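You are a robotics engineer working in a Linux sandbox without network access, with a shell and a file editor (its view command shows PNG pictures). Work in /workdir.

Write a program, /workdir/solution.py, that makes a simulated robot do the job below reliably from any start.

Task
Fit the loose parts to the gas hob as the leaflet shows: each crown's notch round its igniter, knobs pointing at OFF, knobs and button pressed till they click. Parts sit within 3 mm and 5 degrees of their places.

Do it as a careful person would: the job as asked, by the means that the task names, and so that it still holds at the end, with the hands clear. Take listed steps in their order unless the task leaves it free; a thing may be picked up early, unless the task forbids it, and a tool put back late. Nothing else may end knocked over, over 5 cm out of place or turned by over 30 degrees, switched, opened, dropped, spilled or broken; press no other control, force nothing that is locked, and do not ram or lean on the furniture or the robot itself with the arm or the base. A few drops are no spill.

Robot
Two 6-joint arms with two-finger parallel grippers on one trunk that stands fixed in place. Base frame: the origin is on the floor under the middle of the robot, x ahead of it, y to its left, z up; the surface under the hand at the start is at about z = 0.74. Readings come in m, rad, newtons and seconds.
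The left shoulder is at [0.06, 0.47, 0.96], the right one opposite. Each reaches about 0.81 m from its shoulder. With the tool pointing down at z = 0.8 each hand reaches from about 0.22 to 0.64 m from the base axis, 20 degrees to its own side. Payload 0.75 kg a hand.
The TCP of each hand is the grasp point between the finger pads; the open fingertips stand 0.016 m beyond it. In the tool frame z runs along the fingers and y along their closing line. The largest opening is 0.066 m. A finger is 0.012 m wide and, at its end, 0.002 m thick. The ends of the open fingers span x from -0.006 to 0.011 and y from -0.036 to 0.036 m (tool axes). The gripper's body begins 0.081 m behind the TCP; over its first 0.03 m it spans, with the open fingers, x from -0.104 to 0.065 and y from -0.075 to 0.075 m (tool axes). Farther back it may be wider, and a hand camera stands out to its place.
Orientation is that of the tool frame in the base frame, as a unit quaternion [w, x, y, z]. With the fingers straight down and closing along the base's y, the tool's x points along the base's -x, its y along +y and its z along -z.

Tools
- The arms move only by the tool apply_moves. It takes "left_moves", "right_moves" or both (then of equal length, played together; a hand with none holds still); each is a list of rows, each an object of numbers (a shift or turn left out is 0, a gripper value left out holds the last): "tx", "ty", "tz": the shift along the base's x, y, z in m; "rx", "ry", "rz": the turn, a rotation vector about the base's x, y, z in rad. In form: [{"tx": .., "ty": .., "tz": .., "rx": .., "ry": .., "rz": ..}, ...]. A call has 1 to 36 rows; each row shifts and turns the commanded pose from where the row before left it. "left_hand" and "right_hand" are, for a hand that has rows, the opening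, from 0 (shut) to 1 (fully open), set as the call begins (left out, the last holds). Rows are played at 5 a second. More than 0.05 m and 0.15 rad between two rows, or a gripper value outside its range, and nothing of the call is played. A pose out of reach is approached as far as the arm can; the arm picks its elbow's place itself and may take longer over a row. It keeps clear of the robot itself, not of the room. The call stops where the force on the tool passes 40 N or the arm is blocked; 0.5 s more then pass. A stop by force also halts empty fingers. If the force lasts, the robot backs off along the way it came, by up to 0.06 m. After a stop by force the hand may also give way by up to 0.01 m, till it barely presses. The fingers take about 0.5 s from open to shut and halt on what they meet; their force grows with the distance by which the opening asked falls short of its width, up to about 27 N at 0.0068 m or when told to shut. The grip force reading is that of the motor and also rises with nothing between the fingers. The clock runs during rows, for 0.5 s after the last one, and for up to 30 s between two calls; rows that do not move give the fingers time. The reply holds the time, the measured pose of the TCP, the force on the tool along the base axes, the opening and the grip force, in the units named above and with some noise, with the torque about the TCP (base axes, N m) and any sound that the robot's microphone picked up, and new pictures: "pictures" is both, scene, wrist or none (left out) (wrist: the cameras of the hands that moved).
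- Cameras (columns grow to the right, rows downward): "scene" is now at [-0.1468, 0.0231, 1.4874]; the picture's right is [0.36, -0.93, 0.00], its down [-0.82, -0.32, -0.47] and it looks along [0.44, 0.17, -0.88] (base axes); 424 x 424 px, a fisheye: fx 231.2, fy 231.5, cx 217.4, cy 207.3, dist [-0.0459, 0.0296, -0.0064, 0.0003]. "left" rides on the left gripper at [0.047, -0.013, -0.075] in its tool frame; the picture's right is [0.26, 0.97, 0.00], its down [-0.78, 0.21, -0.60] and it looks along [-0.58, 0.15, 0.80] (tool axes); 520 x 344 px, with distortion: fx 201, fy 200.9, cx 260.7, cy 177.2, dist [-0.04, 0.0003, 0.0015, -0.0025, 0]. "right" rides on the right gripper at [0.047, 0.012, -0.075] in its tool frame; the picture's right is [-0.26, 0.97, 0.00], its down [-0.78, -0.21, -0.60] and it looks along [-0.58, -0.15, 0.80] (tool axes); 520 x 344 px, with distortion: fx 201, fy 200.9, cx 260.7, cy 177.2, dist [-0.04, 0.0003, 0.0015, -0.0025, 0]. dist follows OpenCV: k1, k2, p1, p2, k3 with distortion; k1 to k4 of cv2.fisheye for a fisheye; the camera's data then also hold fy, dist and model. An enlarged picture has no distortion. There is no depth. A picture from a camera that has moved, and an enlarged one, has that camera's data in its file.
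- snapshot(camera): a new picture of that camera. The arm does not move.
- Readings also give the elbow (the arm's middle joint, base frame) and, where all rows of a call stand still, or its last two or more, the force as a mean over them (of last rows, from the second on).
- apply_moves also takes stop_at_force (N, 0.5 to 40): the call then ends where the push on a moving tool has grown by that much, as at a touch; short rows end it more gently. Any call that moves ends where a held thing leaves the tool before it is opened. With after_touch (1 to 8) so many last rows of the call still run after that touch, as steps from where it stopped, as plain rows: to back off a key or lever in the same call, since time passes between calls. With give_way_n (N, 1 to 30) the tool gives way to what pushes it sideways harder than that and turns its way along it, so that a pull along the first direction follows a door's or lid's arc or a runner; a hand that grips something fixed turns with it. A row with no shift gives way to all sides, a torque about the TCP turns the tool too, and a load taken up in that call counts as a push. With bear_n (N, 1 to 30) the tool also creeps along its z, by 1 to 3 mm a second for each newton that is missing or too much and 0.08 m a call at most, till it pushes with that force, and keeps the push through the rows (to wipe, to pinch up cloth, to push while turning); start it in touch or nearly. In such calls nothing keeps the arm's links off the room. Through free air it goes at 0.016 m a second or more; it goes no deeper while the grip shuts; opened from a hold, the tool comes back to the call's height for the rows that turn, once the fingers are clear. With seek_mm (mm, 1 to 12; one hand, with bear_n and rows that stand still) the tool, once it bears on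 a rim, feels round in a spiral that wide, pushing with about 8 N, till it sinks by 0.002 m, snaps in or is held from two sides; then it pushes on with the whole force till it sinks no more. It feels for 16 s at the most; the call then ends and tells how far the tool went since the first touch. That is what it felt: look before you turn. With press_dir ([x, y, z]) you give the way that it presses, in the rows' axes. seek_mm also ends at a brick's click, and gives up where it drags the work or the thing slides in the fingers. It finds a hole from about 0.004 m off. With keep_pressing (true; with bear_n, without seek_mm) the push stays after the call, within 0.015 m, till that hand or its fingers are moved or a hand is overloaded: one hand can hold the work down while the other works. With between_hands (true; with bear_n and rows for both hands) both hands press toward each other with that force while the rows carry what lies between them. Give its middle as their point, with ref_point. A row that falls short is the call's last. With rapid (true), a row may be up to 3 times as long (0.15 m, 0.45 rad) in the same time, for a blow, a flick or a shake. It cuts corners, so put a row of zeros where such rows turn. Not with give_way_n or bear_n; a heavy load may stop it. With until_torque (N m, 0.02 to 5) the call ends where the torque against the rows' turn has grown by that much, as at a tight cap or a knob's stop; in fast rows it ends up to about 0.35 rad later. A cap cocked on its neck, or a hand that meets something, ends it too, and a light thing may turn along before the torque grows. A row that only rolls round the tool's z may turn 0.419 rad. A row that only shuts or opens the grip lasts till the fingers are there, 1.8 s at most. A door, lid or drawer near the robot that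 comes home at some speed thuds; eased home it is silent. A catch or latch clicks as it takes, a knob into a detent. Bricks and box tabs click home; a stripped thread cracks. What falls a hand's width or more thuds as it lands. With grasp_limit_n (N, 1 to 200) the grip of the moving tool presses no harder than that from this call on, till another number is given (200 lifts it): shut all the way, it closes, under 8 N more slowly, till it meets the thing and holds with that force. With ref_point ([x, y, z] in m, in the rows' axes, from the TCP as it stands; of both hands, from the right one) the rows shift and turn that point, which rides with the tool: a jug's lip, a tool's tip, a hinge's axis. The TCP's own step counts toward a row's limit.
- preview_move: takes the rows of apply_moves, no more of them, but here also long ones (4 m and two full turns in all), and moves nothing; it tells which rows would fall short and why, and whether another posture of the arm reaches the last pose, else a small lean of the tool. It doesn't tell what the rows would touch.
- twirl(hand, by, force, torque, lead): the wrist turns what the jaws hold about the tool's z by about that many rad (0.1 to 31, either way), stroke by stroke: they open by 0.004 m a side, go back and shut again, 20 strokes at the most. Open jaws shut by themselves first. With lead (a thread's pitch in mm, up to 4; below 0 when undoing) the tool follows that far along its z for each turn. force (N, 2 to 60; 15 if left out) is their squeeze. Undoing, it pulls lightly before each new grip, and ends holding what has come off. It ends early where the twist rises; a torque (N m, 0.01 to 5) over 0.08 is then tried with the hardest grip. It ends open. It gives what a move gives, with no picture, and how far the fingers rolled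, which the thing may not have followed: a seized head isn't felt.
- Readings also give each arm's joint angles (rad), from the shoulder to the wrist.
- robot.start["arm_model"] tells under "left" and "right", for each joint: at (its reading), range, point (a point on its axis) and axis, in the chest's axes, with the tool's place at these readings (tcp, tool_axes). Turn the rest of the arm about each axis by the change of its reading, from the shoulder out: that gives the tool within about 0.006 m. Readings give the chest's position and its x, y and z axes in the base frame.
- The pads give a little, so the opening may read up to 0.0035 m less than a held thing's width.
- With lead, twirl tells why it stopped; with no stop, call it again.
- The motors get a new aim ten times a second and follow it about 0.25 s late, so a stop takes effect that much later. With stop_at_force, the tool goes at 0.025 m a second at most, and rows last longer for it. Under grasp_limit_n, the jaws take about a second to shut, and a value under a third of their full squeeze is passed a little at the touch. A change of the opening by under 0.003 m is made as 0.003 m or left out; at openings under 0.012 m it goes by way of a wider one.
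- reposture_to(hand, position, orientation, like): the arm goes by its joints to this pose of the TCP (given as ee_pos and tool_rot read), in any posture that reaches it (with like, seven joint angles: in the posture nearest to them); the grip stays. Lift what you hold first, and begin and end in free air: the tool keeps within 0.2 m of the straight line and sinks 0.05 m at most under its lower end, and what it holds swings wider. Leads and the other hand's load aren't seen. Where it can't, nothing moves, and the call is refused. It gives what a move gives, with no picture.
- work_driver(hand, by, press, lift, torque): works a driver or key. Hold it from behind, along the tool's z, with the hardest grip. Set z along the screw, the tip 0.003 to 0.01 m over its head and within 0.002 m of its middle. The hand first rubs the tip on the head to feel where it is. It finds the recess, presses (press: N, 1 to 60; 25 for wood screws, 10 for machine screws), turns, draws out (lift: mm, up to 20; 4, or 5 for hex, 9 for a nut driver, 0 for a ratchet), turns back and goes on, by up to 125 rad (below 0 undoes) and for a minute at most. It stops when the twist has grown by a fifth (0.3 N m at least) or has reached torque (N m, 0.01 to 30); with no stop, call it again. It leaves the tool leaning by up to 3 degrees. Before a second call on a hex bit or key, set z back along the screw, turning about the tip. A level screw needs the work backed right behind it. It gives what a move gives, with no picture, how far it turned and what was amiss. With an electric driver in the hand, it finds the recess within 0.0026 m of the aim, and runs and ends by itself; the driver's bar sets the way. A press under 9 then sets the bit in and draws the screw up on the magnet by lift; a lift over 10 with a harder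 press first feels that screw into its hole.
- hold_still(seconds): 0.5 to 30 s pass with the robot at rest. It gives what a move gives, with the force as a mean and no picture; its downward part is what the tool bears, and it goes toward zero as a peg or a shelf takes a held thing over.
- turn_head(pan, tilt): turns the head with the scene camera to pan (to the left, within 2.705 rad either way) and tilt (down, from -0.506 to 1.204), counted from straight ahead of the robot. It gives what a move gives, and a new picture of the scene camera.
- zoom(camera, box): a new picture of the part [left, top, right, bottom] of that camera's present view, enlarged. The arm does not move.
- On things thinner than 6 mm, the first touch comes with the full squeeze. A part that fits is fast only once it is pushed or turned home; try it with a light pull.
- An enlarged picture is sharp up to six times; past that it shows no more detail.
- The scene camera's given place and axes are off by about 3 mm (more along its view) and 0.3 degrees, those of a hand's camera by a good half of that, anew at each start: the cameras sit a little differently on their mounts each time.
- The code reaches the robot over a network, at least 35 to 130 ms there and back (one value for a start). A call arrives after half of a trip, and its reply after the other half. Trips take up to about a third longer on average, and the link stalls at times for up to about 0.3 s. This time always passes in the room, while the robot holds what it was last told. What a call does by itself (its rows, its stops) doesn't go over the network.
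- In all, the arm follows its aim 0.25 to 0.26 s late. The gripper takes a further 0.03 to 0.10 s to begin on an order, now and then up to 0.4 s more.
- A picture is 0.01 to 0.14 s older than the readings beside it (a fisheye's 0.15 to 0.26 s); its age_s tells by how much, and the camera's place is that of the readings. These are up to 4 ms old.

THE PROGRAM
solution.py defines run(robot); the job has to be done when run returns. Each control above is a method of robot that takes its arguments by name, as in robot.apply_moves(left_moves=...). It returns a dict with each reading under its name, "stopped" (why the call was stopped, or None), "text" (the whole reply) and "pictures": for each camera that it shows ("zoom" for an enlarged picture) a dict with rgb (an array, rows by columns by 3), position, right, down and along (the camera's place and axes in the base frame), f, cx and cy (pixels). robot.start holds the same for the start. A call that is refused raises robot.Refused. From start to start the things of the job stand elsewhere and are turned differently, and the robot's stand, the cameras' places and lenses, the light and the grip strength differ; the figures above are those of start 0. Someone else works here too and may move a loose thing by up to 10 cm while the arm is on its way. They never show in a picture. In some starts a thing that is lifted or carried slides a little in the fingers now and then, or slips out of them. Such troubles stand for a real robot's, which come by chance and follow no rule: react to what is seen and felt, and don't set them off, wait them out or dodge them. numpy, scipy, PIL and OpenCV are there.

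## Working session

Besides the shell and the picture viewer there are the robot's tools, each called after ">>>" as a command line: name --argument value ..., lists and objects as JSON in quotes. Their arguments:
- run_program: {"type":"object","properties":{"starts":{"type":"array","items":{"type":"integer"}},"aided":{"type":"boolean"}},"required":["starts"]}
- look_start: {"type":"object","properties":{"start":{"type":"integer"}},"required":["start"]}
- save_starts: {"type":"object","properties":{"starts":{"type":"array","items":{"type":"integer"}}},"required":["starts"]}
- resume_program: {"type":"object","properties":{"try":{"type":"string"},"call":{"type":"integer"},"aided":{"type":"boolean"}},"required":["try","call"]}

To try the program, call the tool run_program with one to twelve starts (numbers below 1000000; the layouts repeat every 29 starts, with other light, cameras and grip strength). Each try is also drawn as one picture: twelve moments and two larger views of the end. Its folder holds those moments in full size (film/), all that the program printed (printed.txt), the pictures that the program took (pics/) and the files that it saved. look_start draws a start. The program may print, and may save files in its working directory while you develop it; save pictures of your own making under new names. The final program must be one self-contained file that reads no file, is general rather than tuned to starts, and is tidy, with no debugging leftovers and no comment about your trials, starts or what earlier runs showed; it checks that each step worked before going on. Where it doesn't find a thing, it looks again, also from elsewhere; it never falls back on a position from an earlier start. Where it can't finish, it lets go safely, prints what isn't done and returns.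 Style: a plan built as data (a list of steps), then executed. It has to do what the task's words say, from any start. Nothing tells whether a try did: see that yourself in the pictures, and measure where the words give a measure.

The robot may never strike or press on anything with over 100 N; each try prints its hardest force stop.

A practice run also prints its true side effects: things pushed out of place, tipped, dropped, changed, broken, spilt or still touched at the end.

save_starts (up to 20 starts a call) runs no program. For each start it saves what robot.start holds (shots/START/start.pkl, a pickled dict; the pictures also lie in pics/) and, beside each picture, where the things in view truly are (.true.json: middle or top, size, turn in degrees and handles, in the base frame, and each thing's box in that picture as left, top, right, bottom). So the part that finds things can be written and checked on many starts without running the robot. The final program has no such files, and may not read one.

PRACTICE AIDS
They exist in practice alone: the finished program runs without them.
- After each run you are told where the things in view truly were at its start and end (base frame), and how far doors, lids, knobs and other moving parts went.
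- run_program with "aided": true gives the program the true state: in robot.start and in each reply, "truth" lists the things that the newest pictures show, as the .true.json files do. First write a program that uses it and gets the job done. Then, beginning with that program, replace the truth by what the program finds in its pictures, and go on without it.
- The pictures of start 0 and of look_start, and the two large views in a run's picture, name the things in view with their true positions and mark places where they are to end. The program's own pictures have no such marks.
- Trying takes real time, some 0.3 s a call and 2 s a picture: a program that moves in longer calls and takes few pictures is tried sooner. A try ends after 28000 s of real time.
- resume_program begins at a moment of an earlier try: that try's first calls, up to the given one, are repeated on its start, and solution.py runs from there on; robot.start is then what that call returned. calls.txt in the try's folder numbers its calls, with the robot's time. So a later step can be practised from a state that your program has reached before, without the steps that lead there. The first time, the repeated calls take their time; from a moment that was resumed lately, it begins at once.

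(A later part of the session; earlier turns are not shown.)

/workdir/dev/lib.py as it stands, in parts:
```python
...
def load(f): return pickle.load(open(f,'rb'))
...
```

```bash
cd /workdir; ls shots/0 shots/0/pics; python3 -c "
import json
d=json.load(open('shots/0/pics/000_scene.true.json'))
print(type(d))
for t in (d if isinstance(d,list) else d.get('things',d)): print(t)
" | cut -c1-260; ls runs | tail -20; sed -n 1,140p runs/016_start0/log.txt 2>/dev/null | cut -c1-200 | head -100
```

```text
shots/0:
pics
start.pkl

shots/0/pics:
000_left.json
000_left.png
000_left.true.json
000_right.json
000_right.png
000_right.true.json
000_scene.json
000_scene.png
000_scene.true.json
<class 'dict'>
{'name': 'medium burner crown', 'centre': [0.565, -0.045, 0.751], 'size': [0.073, 0.073, 0.023], 'yaw': -83.0, 'tilt': 0, 'foot_top_z': [0.74, 0.763], 'box': [282, 150, 299, 165]}
{'name': 'medium burner cap', 'centre': [0.379, -0.324, 0.746], 'size': [0.062, 0.062, 0.012], 'yaw': -61.0, 'tilt': 0, 'foot_top_z': [0.74, 0.752], 'box': [338, 207, 351, 222]}
{'name': 'pan support', 'centre': [0.342, 0.635, 0.763], 'size': [0.143, 0.143, 0.046], 'yaw': -93.0, 'tilt': 0, 'foot_top_z': [0.74, 0.786], 'box': [112, 135, 147, 166]}
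{'name': 'medium burner crown', 'centre': [0.296, -0.009, 0.751], 'size': [0.073, 0.073, 0.023], 'yaw': -101.0, 'tilt': 0, 'foot_top_z': [0.74, 0.763], 'box': [258, 197, 278, 215]}
{'name': 'medium burner cap', 'centre': [0.594, -0.14, 0.746], 'size': [0.062, 0.062, 0.012], 'yaw': -74.0, 'tilt': 0, 'foot_top_z': [0.74, 0.752], 'box': [305, 154, 318, 167]}
{'name': 'pan support', 'centre': [0.513, 0.645, 0.763], 'size': [0.143, 0.143, 0.046], 'yaw': -98.0, 'tilt': 0, 'foot_top_z': [0.74, 0.786], 'box': [131, 112, 164, 140]}
{'name': 'small burner crown', 'centre': [0.455, -0.009, 0.751], 'size': [0.059, 0.059, 0.023], 'yaw': -142.0, 'tilt': 0, 'foot_top_z': [0.74, 0.763], 'box': [270, 167, 285, 180]}
{'name': 'small burner cap', 'centre': [0.358, -0.126, 0.746], 'size': [0.048, 0.048, 0.012], 'yaw': -170.0, 'tilt': 0, 'foot_top_z': [0.74, 0.752], 'box': [294, 197, 307, 209]}
{'name': 'pan support', 'centre': [0.456, 0.842, 0.763], 'size': [0.143, 0.143, 0.046], 'yaw': 156.0, 'tilt': 0, 'foot_top_z': [0.74, 0.786], 'box': [96, 121, 126, 142]}
{'name': 'hob knob', 'centre': [0.274, -0.134, 0.752], 'size': [0.036, 0.036, 0.024], 'yaw': -26.0, 'tilt': 0, 'foot_top_z': [0.74, 0.764], 'box': [293, 216, 304, 226]}
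{'name': 'hob knob', 'centre': [0.331, -0.204, 0.752], 'size': [0.036, 0.036, 0.024], 'yaw': 177.0, 'tilt': 0, 'foot_top_z': [0.74, 0.764], 'box': [312, 209, 323, 220]}
{'name': 'hob knob', 'centre': [0.524, -0.334, 0.752], 'size': [0.036, 0.036, 0.024], 'yaw': 150.0, 'tilt': 0, 'foot_top_z': [0.74, 0.764], 'box': [344, 181, 353, 191]}
{'name': 'spark button cap', 'centre': [0.475, -0.154, 0.748], 'size': [0.018, 0.018, 0.016], 'yaw': 39.0, 'tilt': 0, 'foot_top_z': [0.74, 0.756]}
{'name': 'gas hob', 'centre': [0.44, 0.3, 0.773], 'size': [0.48, 0.37, 0.067], 'yaw': -90.0, 'tilt': 0, 'foot_top_z': [0.74, 0.807], 'box': [135, 113, 271, 205]}
009_start0
009_start4
009_start9
010_start0
010_start7
011_start0
012_start17
012_start2
012_start6
013_start6
014_start0
015_start13
015_start2
015_start9
016_start11
016_start13
016_start2
016_start4
016_start6
016_start7
```

```bash
cd /workdir; sed -n 1,400p runs/016_start6/log.txt | cut -c1-170 | sed -n 60,190p; python3 -c "
import json
d=json.load(open('shots/0/pics/000_scene.true.json'))
print({k:(v if k!='things' else len(v)) for k,v in d.items()})"
```

```text
  42    steer [0.5 0.0 0.2] dz -2.7 F [2. 0. 4.]
  43    grip 0.0 -> 42.1 [-0.3 0.1 -0.5 -0.1 0.4 -0.0]
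  44    line  [0.6 -0.4 -3.8 0.0 -0.0 -0.0] F [ 1. -1. -6.] n 1
  45   cross left [0.311 0.458 0.854] miss [2.0 -4.2 15.4 0.1 -1.5 -0.0]
  46   fit 46 small crown m0.63 n85 [-0.4 0.2 -1.7 -0.2 -0.5 0.1] 
  47   fit 47 hob m0.83 n130 [0.0 0.6 -0.3 0.1 0.1 -0.0] 
  49   settle True [-0.5 0.3 -0.5 0.1 0.1 0.0] F [1. 0. 4.] n 2
  50   fit 50 small crown m0.63 n84 [0.0 0.0 -0.1 0.2 -0.0 -0.0] 
  51   fit 51 hob m0.84 n132 [-0.0 0.2 -0.1 0.0 -0.0 0.0] 
  51   settle True [-0.4 0.1 -0.5 0.2 0.1 -0.0] F [1. 0. 4.] n 0
  52    steer [0.6 -0.4 1.1] dz -12.5 F [ 1.  0. 10.]
  53    steer [0.7 -0.4 -0.1] dz 0.0 F [3. 0. 9.]
  54    steer [0.8 -0.4 -0.2] dz 0.0 F [ 2. -2.  6.]
  55    steer [-0.1 0.1 0.1] dz 0.0 F [ 4. -1.  4.]
  56    steer [0.1 0.3 1.1] dz -4.0 F [ 4. -0. 13.]
  57    steer [0.4 0.4 3.8] dz -4.0 F [-3. -1. 25.]
  58    SEEK [0.9 0.7 5.3] [ 3.  2. 12.] clock: 100.6 | left_ee_pos: [0.3078, 0.4604, 0.8248] | left_tool_rot: [-0.005, -0.064, 0.998, -0.01] | left_ft_force: [3.3, 1.8, 
  59    EASE [0.7 0.7 5.4] [4. 0. 6.]
  59   INSERTED None [0.7 0.7 5.4]
  60   line  [0.0 0.0 0.0 0.0 0.0 0.0] F [ 4. -1.  6.] n 1
  61   grip 56.0 -> 55.6 [-1.2 -0.3 -1.1 -0.0 0.1 -0.0]
  62   line  [-4.5 0.2 -4.3 -0.0 1.0 -0.2] F [-0. -0. -8.] n 1
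  63    cross left [0.308 0.458 0.886] miss [0.9 -0.2 0.3 0.2 -0.0 0.2]
  65    fit 65 small crown m0.34 n64 [0.8 -1.2 0.5 -0.7 1.8 0.1] 
  65    fit 64 hob m0.81 n230 [-0.2 0.0 -0.0 -0.0 -0.0 -0.0] 
  65   CHECK front crown True [0.9 -1.2 0.4 -0.7 1.8 0.1]
  65  END front crown True 110s
  65  STEP rear left crown
  65   LEG left medium crown from [-91.5 -333.9 -43.0 -0.0 -0.0 -91.9] to [88.0 145.0 2.5 -0.0 -0.0 -180.0] final cost 0.2 tilt -0 q [1.02 0.67 1.58 0.03 0.89 1.87]
  66    cross left [0.307 0.066 0.834] miss [-0.7 2.3 -2.2 1.5 -0.6 -0.8]
  67    fit 67 medium crown m0.87 n214 [0.2 0.6 -0.5 -0.2 0.1 -1.5] mark 0.88 ok
  68    settle True [0.9 0.0 -2.6 0.8 0.3 0.4] F [ 2. -2.  4.] n 1
  69    fit 69 medium crown m0.07 n15 [-0.2 1.6 0.0 0.0 0.0 46.0] mark 0.21 NO
  70    cross left [0.318 0.066 0.903] miss [-0.1 0.8 -9.3 1.2 1.5 0.1]
  71     fit 71 medium crown m0.87 n214 [-0.1 -0.1 0.3 -0.2 0.0 -92.4] mark 0.61 ok
  71    TROUBLE the medium crown isn't where it was
  71   LEG left medium crown from [-67.3 -275.8 -43.0 -0.0 -0.0 -92.4] to [88.0 145.0 2.5 -0.0 -0.0 -180.0] final cost 0.2 tilt -0 q [0.91 0.57 1.76 0.03 0.8  2.53]
  72    cross left [0.328 0.125 0.834] miss [1.0 1.6 -6.9 1.3 1.0 -0.2]
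  73    fit 73 medium crown m0.90 n223 [-1.2 0.7 -0.4 -0.2 0.2 -0.0] mark 0.86 ok
  75    settle True [-0.7 -0.2 -0.2 0.1 -0.2 0.2] F [ 2. -1.  5.] n 2
  76    fit 76 medium crown m0.85 n193 [-0.2 0.1 -0.9 -0.1 0.1 0.1] mark 0.88 ok
  77    settle True [0.9 0.7 -0.3 0.0 -0.2 0.1] F [ 2. -3.  4.] n 1
  78    steer [-0.3 0.5 0.2] dz -4.7 F [ 1. -1.  4.]
  79    steer [-0.0 1.2 -1.3] dz -12.7 F [-1.  1.  4.]
  80    steer [0.3 0.4 -1.6] dz 1.3 F [ 4. -6. -6.]
  81    steer [0.2 0.5 -1.5] dz 1.6 F [ 5. -6. -7.]
  82    grip 0.0 -> 54.9 [-0.7 0.1 0.1 -0.2 0.2 0.2]
  83    line  [-0.8 1.1 -2.4 0.3 0.2 0.1] F [ 1. -1. -8.] n 1
  84   cross left [0.488 0.543 0.853] miss [0.0 -4.6 6.5 -1.2 2.3 0.4]
  85   fit 85 medium crown m0.14 n25 [-0.5 0.1 -0.1 -0.0 -0.2 -0.3] 
  85   fit 85 medium crown m0.24 n43 [-2.5 -0.0 -1.9 0.1 -0.6 -7.2] 
  85   TROUBLE the medium crown doesn't lie in the hand as it should
  86   line  [0.3 -0.0 0.4 0.0 -0.1 0.0] F [-3. -1. -3.] n 1
  87   grip 66.0 -> 65.9 [0.2 0.8 0.3 0.2 0.0 -0.0]
  88   line  [1.7 0.3 -3.9 -0.1 0.1 -0.2] F [ 1.  0. -7.] n 1
  88   LEG left medium crown from [-68.4 -274.9 -43.0 -0.0 -0.0 -92.3] to [88.0 145.0 2.5 -0.0 -0.0 -180.0] final cost 0.2 tilt -0 q [0.91 0.57 1.76 0.03 0.79 2.53]
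  89    cross left [0.327 0.126 0.834] miss [4.0 2.8 4.2 2.9 0.9 -0.9]
  90    fit 90 medium crown m0.09 n20 [-0.0 10.0 0.5 0.1 0.1 -16.0] mark 0.20 NO
  91    cross left [0.341 0.124 0.903] miss [-2.4 0.6 -10.4 1.2 1.1 0.6]
  93    cross left [0.356 0.144 0.899] miss [0.7 2.2 -9.1 1.2 0.7 -0.3]
  95    cross left [0.312 0.09  0.899] miss [-2.3 2.2 3.5 2.1 2.0 0.6]
  96    TROUBLE the medium crown isn't where it was
  96   LEG left medium crown from [274.1 -265.7 -43.0 -0.0 -0.0 -135.2] to [88.0 145.0 2.5 -0.0 -0.0 -180.0] final cost 20.1 tilt 40 q [ 0.6   1.14  0.8  -0.58  0.69  1.0
  97    cross left [0.635 0.132 0.823] miss [-0.6 0.4 -11.1 2.2 0.8 1.1]
  98    fit 98 medium crown m0.72 n145 [3.4 0.1 -0.4 -0.1 0.0 -0.6] mark 0.72 ok
 104    settle False [1.0 0.3 -4.9 0.2 0.2 0.1] F [ 2. -2. -6.] n 6
 105    fit 105 medium crown m0.69 n138 [1.0 0.5 -0.1 -0.0 0.0 0.7] mark 0.78 ok
 105    settle True [0.1 -0.1 1.2 0.2 0.2 -0.6] F [ 2. -2. -6.] n 0
 106    steer [1.5 -2.0 7.9] dz -6.1 F [-2.  0.  3.]
 107    steer [1.3 -1.2 0.6] dz 0.0 F [ 19. -12.  -7.]
 108    steer [-0.9 0.7 -3.4] dz 0.0 F [ 8. -5. -7.]
 109    steer [0.4 1.5 4.2] dz 0.0 F [-5.  4. -3.]
 110    steer [1.4 -1.1 1.0] dz 0.0 F [ 17. -12.  -5.]
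 111    steer [-2.4 0.3 -0.6] dz -22.9 F [-10.   7.   4.]
 112    steer [-1.2 -0.1 -2.3] dz 0.6 F [-15.  10.   5.]
 113    steer [1.5 -0.6 1.4] dz 2.3 F [ 6. -5. -5.]
 114    grip 0.0 -> 56.8 [0.5 -0.0 0.9 -0.1 -0.1 -0.0]
 115    line  [0.9 -0.5 -4.2 0.1 0.0 -0.0] F [ 18. -13.  -8.] n 1
 116   cross left [0.483 0.543 0.857] miss [1.6 -2.4 15.5 -1.9 0.7 0.2]
 117   fit 117 medium crown m0.57 n101 [-0.4 -0.4 -0.4 -0.6 -0.2 0.3] 
 118   fit 118 hob m0.49 n116 [0.7 -1.1 0.4 -0.1 -0.1 -0.1] 
 121   settle True [0.1 -1.1 0.5 -0.5 0.1 0.1] F [-10.  -4.   9.] n 3
 122   fit 122 medium crown m0.54 n96 [0.2 -0.1 -0.0 -0.1 -0.3 0.1] 
 123   fit 123 hob m0.73 n81 [0.4 -0.2 0.2 0.0 -0.0 0.0] 
 123   settle True [-0.1 -1.1 0.2 -0.6 -0.2 0.2] F [-10.  -4.   9.] n 0
 124    steer [5.6 0.6 11.4] dz -13.2 F [-13.  -3.  23.]
 125    steer [5.3 1.8 -0.0] dz 0.0 F [ 1. -3.  8.]
 126    steer [0.8 2.4 -0.2] dz 0.0 F [ 2. -2.  7.]
 127    steer [0.0 2.5 -0.6] dz 0.0 F [ 0. -3. 16.]
 128    steer [0.0 2.1 -0.4] dz 0.0 F [-1. -1. 16.]
 129    steer [0.4 1.8 3.8] dz -4.0 F [-2.  1. 22.]
 130    SEEK [-4.1 1.5 18.3] [-1. -1. 12.] clock: 230.4 | left_ee_pos: [0.4784, 0.5551, 0.842] | left_tool_rot: [0.304, 0.3, 0.886, -0.179] | left_ft_force: [-1.4, -1.4, 
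 131    EASE [-6.0 2.4 18.5] [-4. -4.  6.]
 131   INSERTED None [-6.0 2.4 18.5]
 132   line  [0.0 0.0 0.0 0.0 0.0 0.0] F [-3. -5.  8.] n 1
 133   grip 66.0 -> 65.9 [-1.3 10.6 -0.6 0.4 -0.0 1.4]
 134   line  [-0.3 0.5 -6.9 -0.2 1.0 0.2] F [ 0. -1. -7.] n 1
 135    cross left [0.466 0.573 0.892] miss [1.4 1.5 1.2 0.4 -0.3 -0.2]
 137    fit 137 medium crown m0.23 n47 [0.3 -2.1 4.6 1.4 0.4 2.2] 
 137    fit 136 hob m0.66 n135 [0.2 -0.0 -0.3 0.1 -0.0 0.0] 
 137   CHECK rear left crown True [0.1 -2.1 4.6 1.3 0.4 2.2]
 137  END rear left crown True 255s
 137  STEP rear right crown
 137  END rear right crown False 255s
 137  STEP front cap
 137   LEG left small cap from [-157.0 -499.3 -43.0 0.0 0.0 0.0] to [-88.0 60.0 20.0 0.0 0.0 -30.0] final cost 1.7 tilt -20 q [1.14 1.12 0.76 0.4  1.24 1.65]
 139    cross left [ 0.259 -0.09   0.819] miss [0.0 5.5 -3.2 2.5 0.1 -1.5]
 140    fit 140 small cap m0.90 n85 [-2.3 0.4 -0.8 -0.2 -0.1 -0.0] mark 0.00 ok
 143    settle True [0.4 -0.0 -1.5 0.3 0.1 0.4] F [ 1. -2. -6.] n 3
 144    fit 144 small cap m0.88 n84 [0.2 -0.1 -0.6 -0.1 -0.1 -0.0] mark 0.00 ok
 145    settle True [0.3 1.5 -0.5 0.0 -0.1 -0.2] F [ 1. -3.  2.] n 1
 146    steer [-1.2 0.8 2.5] dz -4.5 F [-4. 10.  4.]
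 147    steer [-0.5 0.3 -1.0] dz 0.0 F [-6. 12.  3.]
 148    steer [2.0 -1.6 1.6] dz -14.0 F [ 1. -4.  3.]
 149    steer [0.2 0.7 -1.4] dz -1.6 F [-7. 15.  4.]
 150    steer [0.2 0.2 1.2] dz 1.4 F [-3.  4. -4.]
 151    grip 0.0 -> 46.6 [0.3 -0.6 0.5 -0.1 -0.0 0.1]
 152    line  [-0.5 1.1 -8.1 0.5 0.3 -0.0] F [ 0. -2. -7.] n 1
 153   cross left [0.314 0.457 0.854] miss [3.2 -5.0 17.5 -1.8 0.8 0.4]
 154   fit 154 small cap m0.84 n65 [0.1 -0.2 0.7 -0.3 0.0 0.0] 
 155   fit 155 hob m0.88 n199 [-0.8 0.5 -0.4 0.2 -0.0 -0.1] 
 158   settle True [-0.4 0.6 -0.3 0.3 -0.1 0.0] F [-2.  1. 10.] n 3
 159   fit 159 small cap m0.73 n57 [-0.2 0.0 -0.5 -0.7 1.4 0.0] 
 160   fit 160 hob m0.84 n128 [-0.3 0.2 -0.2 0.0 -0.0 -0.0] 
 161   settle True [1.0 -0.0 -0.6 -0.2 0.4 0.0] F [ 8.  1. -1.] n 1
 162    steer [2.3 0.4 2.7] dz -4.9 F [ 6.  1. 14.]
 163    steer [1.0 0.1 -0.8] dz 0.0 F [ 2.  2. 11.]
 164    steer [0.6 -0.0 -0.1] dz 0.0 F [ 2.  1. 11.]
 165    steer [0.2 -0.1 -0.4] dz 0.0 F [ 0.  2. 11.]
 166    steer [0.2 -0.5 2.9] dz -4.0 F [ 1. -0. 20.]
 167    steer [0.2 -0.4 4.0] dz -4.0 F [ 2. -0. 21.]
{'time_s': 0.0, 'things': 14}
```

```bash
cd /workdir; for r in runs/016_start*; do echo $r; grep -E "INSERTED|CHECK|SEEK" $r/log.txt | sed -E 's/clock.*//' | awk '{$1="";printf "%s |", $0} /CHECK/{print ""}' | cut -c1-190; done
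```

```text
runs/016_start11
 INSERTED None [-1.2 0.6 0.1] | CHECK front crown True [-1.1 0.0 0.0 -0.3 -0.3 0.1] |
 INSERTED None [0.1 0.5 0.2] | CHECK rear left crown True [-0.8 0.8 0.3 -0.3 0.5 0.1] |
 INSERTED None [-0.5 0.3 -0.9] | CHECK rear right crown True [-1.2 0.4 -0.5 0.5 -0.3 0.4] |
 INSERTED None [0.5 -0.3 -0.8] | CHECK front cap True [-0.0 -0.3 -1.7 0.1 -0.1 60.0] |
 INSERTED None [1.4 -0.0 -0.2] | CHECK rear left cap True [-0.4 0.9 -1.9 -0.2 0.2 135.0] |
 INSERTED None [0.8 -0.7 -0.4] | CHECK rear right cap True [0.5 -1.0 -1.9 -0.1 -0.2 44.9] |
 SEEK [0.3 0.7 1.9] [-10. 2. 9.] | INSERTED None [0.1 -0.2 2.0] | CHECK front pan support True [0.2 -0.8 3.4 -0.2 0.4 -90.2] |
 SEEK [2.3 -0.9 1.5] [ 6. -0. 10.] | INSERTED None [1.2 -0.9 1.5] | CHECK rear left pan support True [-0.8 -1.5 2.8 -0.2 0.0 -0.7] |
 INSERTED None [-0.3 1.5 -1.5] | CHECK right knob True [0.2 -0.1 -1.1 -0.2 -0.5 -2.2] |
 INSERTED None [0.5 0.3 -1.2] | CHECK middle knob True [0.1 -0.1 -0.8 0.1 -0.5 0.4] |
 INSERTED None [0.6 0.4 -0.8] | CHECK left knob True [0.3 0.0 -1.0 -0.0 -0.5 0.4] |
 INSERTED None [0.1 0.3 -0.1] | CHECK spark button True [-0.2 -0.2 0.4 -0.9 -0.2 165.0] |
runs/016_start13
 INSERTED None [-0.2 0.2 -0.2] | CHECK front crown True [0.3 0.3 0.2 -0.4 -0.3 -1.2] |
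 INSERTED None [-2.1 -0.2 -0.1] | CHECK rear left crown True [-1.6 -0.2 -0.3 -0.2 -0.4 -0.2] |
 INSERTED None [-1.7 0.9 0.3] | CHECK rear right crown True [-1.6 1.0 -0.2 -0.2 -0.5 -0.4] |
 INSERTED None [-1.1 0.1 -0.7] | CHECK front cap True [-1.3 0.3 -1.1 0.6 0.8 60.0] |
 INSERTED None [-0.2 0.4 0.8] | CHECK rear left cap True [0.2 0.3 -1.4 -0.2 -0.4 150.0] |
 INSERTED None [-0.5 0.6 0.7] | CHECK rear right cap True [-0.0 0.5 -1.1 1.2 0.1 105.0] |
 SEEK [1.5 0.6 0.1] [-1. -1. 9.] | INSERTED None [0.4 0.8 0.1] | CHECK front pan support True [0.5 1.3 2.9 0.3 0.4 180.0] |
 SEEK [-1.8 1.2 2.3] [-6. -4. 9.] | INSERTED None [-2.0 1.9 2.3] | CHECK rear left pan support True [-1.4 2.5 3.2 0.3 0.3 179.9] |
 SEEK [-1.6 2.0 4.5] [-7. -2. 8.] | INSERTED None [-1.8 2.0 4.5] | CHECK rear right pan support True [-0.9 2.9 3.2 0.3 0.2 179.9] |
 INSERTED None [-1.2 -4.0 -0.7] | CHECK right knob True [-0.5 -0.7 2.1 0.1 -0.1 -0.0] |
 INSERTED None [-0.0 -0.3 0.2] | CHECK middle knob True [0.2 0.3 0.3 -0.2 -0.3 -1.6] |
 INSERTED None [-0.0 -0.2 -1.1] | CHECK left knob True [0.4 0.1 -0.1 -0.1 -0.3 -0.7] |
 INSERTED None [0.4 0.0 0.6] | CHECK spark button True [0.8 0.7 0.5 0.1 -0.1 60.0] |
runs/016_start2
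 INSERTED None [-0.1 0.7 0.0] | CHECK front crown True [-0.5 0.5 0.8 -0.3 -0.2 0.4] |
 INSERTED None [-1.2 -0.9 0.6] | CHECK rear left crown True [-1.6 -0.3 0.3 -0.3 0.2 0.0] |
 INSERTED None [-1.1 0.4 0.5] | CHECK rear right crown True [-1.3 0.4 0.3 -0.7 0.2 0.2] |
 INSERTED None [1.5 0.2 0.6] | CHECK front cap True [1.0 0.2 -1.5 -0.5 -0.8 75.0] |
 INSERTED None [0.6 0.1 0.1] | CHECK rear left cap True [0.1 0.9 -1.8 -0.4 -0.2 60.0] |
 SEEK [-0.1 0.5 1.0] [-8. 2. 9.] | INSERTED None [-0.7 0.1 1.6] | CHECK front pan support True [-0.8 0.1 2.1 -0.1 -0.1 -89.6] |
 SEEK [1.2 0.1 1.8] [ 8. -1. 11.] | INSERTED None [-0.2 -0.2 1.9] | CHECK rear left pan support True [-1.0 -0.4 2.7 -0.0 0.1 -0.2] |
 INSERTED None [-0.2 0.9 1.0] | CHECK rear right pan support True [-0.5 1.1 2.6 0.0 0.1 179.7] |
 INSERTED None [0.5 0.7 -0.7] | CHECK right knob True [0.1 0.3 -0.6 0.5 -0.5 -1.5] |
 INSERTED None [-0.2 1.2 0.1] | CHECK middle knob True [0.2 0.2 -0.9 -0.2 -0.5 0.6] |
 SEEK [-0.2 -0.1 -0.4] [-3. 2. 4.] | INSERTED None [-0.5 0.9 -3.1] | CHECK left knob True [0.4 0.3 -1.1 -0.3 -0.5 0.6] |
 INSERTED None [0.6 0.5 -0.9] | CHECK spark button True [0.3 0.5 -0.6 0.0 0.1 30.0] |
runs/016_start4
 SEEK [-1.7 0.3 -4.2] [ 1. -0. 2.] | INSERTED None [0.1 -0.6 -3.7] | CHECK rear left crown True [0.3 -0.0 -1.5 0.0 -0.7 0.5] |
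 INSERTED None [-0.5 1.1 -3.2] | CHECK front cap True [-1.5 1.4 1.3 -1.1 0.5 165.0] |
 INSERTED None [-1.2 0.1 0.9] | CHECK rear left cap True [0.4 -0.1 -2.3 0.7 0.4 74.9] |
 INSERTED None [-1.0 -1.3 -2.2] | CHECK rear right cap True [0.0 -0.2 0.0 0.3 -0.2 15.0] |
 SEEK [-4.3 2.0 1.8] [ 3. -2. -2.] | INSERTED None [-3.3 1.1 1.5] | CHECK front pan support True [-1.5 1.3 2.2 -0.1 -0.0 -90.4] |
 INSERTED None [-0.6 0.5 0.8] | CHECK rear left pan support True [0.4 0.9 2.0 -0.1 0.2 179.8] |
 SEEK [-0.7 -0.5 0.8] [-1. 0. 2.] | INSERTED None [-0.7 -0.6 0.9] | CHECK rear right pan support True [-0.2 0.2 1.4 0.1 0.2 179.8] |
 INSERTED None [1.0 -2.1 -1.9] | CHECK right knob True [-0.2 -0.0 0.6 0.1 -0.2 4.9] |
 INSERTED None [-1.2 -4.3 -6.2] | CHECK middle knob True [-0.4 0.2 0.8 0.5 -0.1 0.2] |
 SEEK [2.7 1.9 2.0] [-4. -7. 0.] | INSERTED None [2.9 0.6 -3.0] | CHECK left knob True [0.5 1.2 -0.5 0.1 -0.8 0.3] |
 INSERTED None [1.0 -1.1 0.0] | CHECK spark button True [-0.4 0.4 0.1 -0.2 0.6 30.0] |
runs/016_start6
 SEEK [0.9 0.7 5.3] [ 3. 2. 12.] | INSERTED None [0.7 0.7 5.4] | CHECK front crown True [0.9 -1.2 0.4 -0.7 1.8 0.1] |
 SEEK [-4.1 1.5 18.3] [-1. -1. 12.] | INSERTED None [-6.0 2.4 18.5] | CHECK rear left crown True [0.1 -2.1 4.6 1.3 0.4 2.2] |
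 SEEK [0.2 0.2 4.1] [-0. -1. 2.] | INSERTED None [0.4 0.2 4.2] | CHECK front cap True [0.4 -0.2 1.0 0.1 0.3 -30.0] |
 SEEK [2.2 -1.1 21.7] [11. 4. 8.] | INSERTED None [1.2 -1.6 21.9] | CHECK rear left cap True [0.5 -0.5 -0.3 1.0 1.3 0.0] |
 INSERTED None [0.7 -0.5 -0.3] | CHECK rear right cap True [-1.0 -0.9 -1.7 0.8 0.3 60.0] |
 SEEK [1.1 0.1 0.7] [2. 4. 8.] | INSERTED None [1.0 0.1 0.8] | CHECK front pan support True [0.6 -1.1 2.6 -0.2 -0.0 -90.0] |
 SEEK [-6.4 -5.2 13.3] [-3. -1. 0.] | INSERTED None [-6.2 -5.4 13.3] | CHECK rear left pan support True [0.3 -1.2 -1.1 -2.9 0.2 -2.3] |
 SEEK [0.8 -0.2 1.6] [-14. 8. 10.] | INSERTED None [0.7 -0.1 1.7] | CHECK rear right pan support True [0.1 -0.1 2.9 -0.1 -0.1 -90.0] |
 INSERTED None [-0.2 0.3 -0.5] | CHECK right knob True [0.1 0.3 -0.2 0.1 -0.4 0.1] |
 INSERTED None [0.0 0.9 0.1] | CHECK middle knob True [0.2 -0.1 -0.3 -0.1 -0.5 -0.4] |
 INSERTED None [0.8 0.7 -0.5] | CHECK left knob True [0.4 0.3 -0.8 0.6 -0.1 0.6] |
 SEEK [0.1 0.3 0.4] [0. 1. 2.] | INSERTED None [-0.2 0.8 -3.6] | CHECK spark button True [-0.0 0.0 -0.5 -0.2 0.2 -120.0] |
runs/016_start7
 INSERTED None [-0.4 -0.6 0.2] | CHECK front crown True [-0.0 0.2 -0.2 -0.6 -0.5 2.1] |
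 SEEK [-0.1 -1.9 1.7] [-2. 1. -1.] | INSERTED None [0.6 -2.0 1.9] | CHECK rear left crown True [-0.9 -0.6 -0.3 0.5 -0.4 -1.0] |
 INSERTED None [-1.0 1.0 -0.2] | CHECK front cap True [-0.7 1.1 -1.6 -0.2 1.4 105.0] |
 INSERTED None [0.8 -0.0 0.4] | CHECK rear left cap True [0.3 0.1 -0.8 0.4 0.6 90.0] |
 INSERTED None [0.7 -0.9 1.3] | CHECK rear right cap True [0.4 -1.4 -0.3 -1.5 -0.3 75.0] |
 SEEK [0.2 1.4 0.9] [-8. 3. 7.] | INSERTED None [-0.1 1.3 1.0] | CHECK front pan support True [0.2 0.8 2.5 -0.3 -0.1 -90.2] |
 SEEK [0.8 0.4 0.8] [-6. 2. 11.] | INSERTED None [0.4 0.1 1.0] | CHECK rear left pan support True [0.1 -0.0 3.0 -0.2 -0.0 -90.1] |
 SEEK [3.1 0.6 3.4] [-2. 2. 12.] | INSERTED None [1.3 0.4 3.1] | CHECK rear right pan support True [-1.0 2.1 3.3 -0.1 -0.1 -89.7] |
 SEEK [1.6 -0.8 0.8] [-1. -1. 1.] | INSERTED None [1.8 -1.4 -0.6] | CHECK right knob True [-0.5 -1.1 1.1 0.0 -0.0 5.6] |
 INSERTED None [-0.2 0.2 -0.7] | CHECK middle knob True [-0.1 0.3 -0.6 -0.2 -0.3 -0.1] |
 SEEK [0.3 -0.1 1.3] [ 0. -1. 3.] | INSERTED None [0.6 0.2 0.0] | CHECK left knob True [0.6 0.2 -0.4 -0.4 -0.2 -0.7] |
 INSERTED None [0.5 -2.7 -1.8] | CHECK spark button True [-0.3 -0.2 1.0 0.2 0.4 75.0] |
```

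```bash
cd /workdir; grep -h -A3 "left the tool" runs/01[56]*/log.txt | cut -c1-200 | head -50; ls runs/016_start4; grep -n "def spot" -A22 src_bak1/g_parts.py; sed -n 1,8p runs/016_start4/calls.txt
```

```text
 917    STOPPED apply_moves stopped in row 22 (left hand): the held thing left the tool; the commanded pose is now the measured one
 917    TROUBLE the left arm was stopped: stopped in row 22 (left hand): the held thing left the tool; the commanded pose is now the measured one
 918   line  [0.0 0.0 0.0 0.0 0.0 0.0] F [-4. -0. -0.] n 1
 919   grip 66.0 -> 65.8 [-0.5 0.5 -0.1 0.2 0.1 -0.3]
 920   line  [0.4 0.0 -2.6 -0.1 0.2 0.3] F [ 1. -0. -5.] n 1
--
 143    STOPPED apply_moves stopped in row 14 (left hand): the held thing left the tool; the commanded pose is now the measured one
 143    TROUBLE the left arm was stopped: stopped in row 14 (left hand): the held thing left the tool; the commanded pose is now the measured one
 144   line  [0.0 0.0 0.0 0.0 0.0 0.0] F [ 4. -3.  1.] n 1
 145   grip 66.0 -> 65.8 [0.4 0.3 0.5 0.2 -0.2 -0.1]
 146   line  [-0.3 0.6 -5.7 0.3 0.5 0.2] F [ 4. -2. -6.] n 1
calls.txt
film
film.png
fits.pkl
log.txt
pics
printed.txt
solution.py
184:def spot(picture, kind, centre, reach, taken):
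185-    """Parts of a kind that stand round centre, away from the taken places: (place, whether its turn shows)."""
186-    axes = np.kron(np.eye(2), picture.camera[:3, :3].T)
187-    covariance = axes @ spread(4 * MM, 0.7 * DEG, 3 * DEG, 3 * MM) @ axes.T
188-    cell = max(1.2 * MM, kind.radius / 35)
189-    found, taken = [], list(taken)
190-    for score, place in search(picture, kind.outline, kind.level, centre, reach, [0.0], cell)[:12]:
191-        if score < 0.3:
192-            break
193-        if any(norm(place[:2, 3] - other[:2]) < 0.8 * other[2] + 0.3 * kind.radius for other in taken):
194-            continue
195-        expected = inverse(picture.camera) @ place
196-        in_view = len(visible_edges(picture, kind.outline, expected))
197-        if in_view < 0.6 * len(kind.outline.seen_from(inverse(expected)[:3, 3])):
198-            continue
199-        fit, mark = fit_part(picture, kind, expected, covariance)
200-        if kind.looks_right(picture, fit, mark):
201-            place = upright(picture.camera @ fit.place, centre[2])
202-            found.append((place, not kind.period or mark > kind.clear_mark))
203-            taken.append(np.r_[place[:2, 3], kind.radius])
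204-    return found
205-
206-
1 5.4 s apply_moves
2 8.1 s apply_moves
3 9.3 s turn_head
4 9.6 s zoom
5 10.0 s zoom
6 13.0 s zoom
7 15.3 s zoom
8 16.5 s zoom
```

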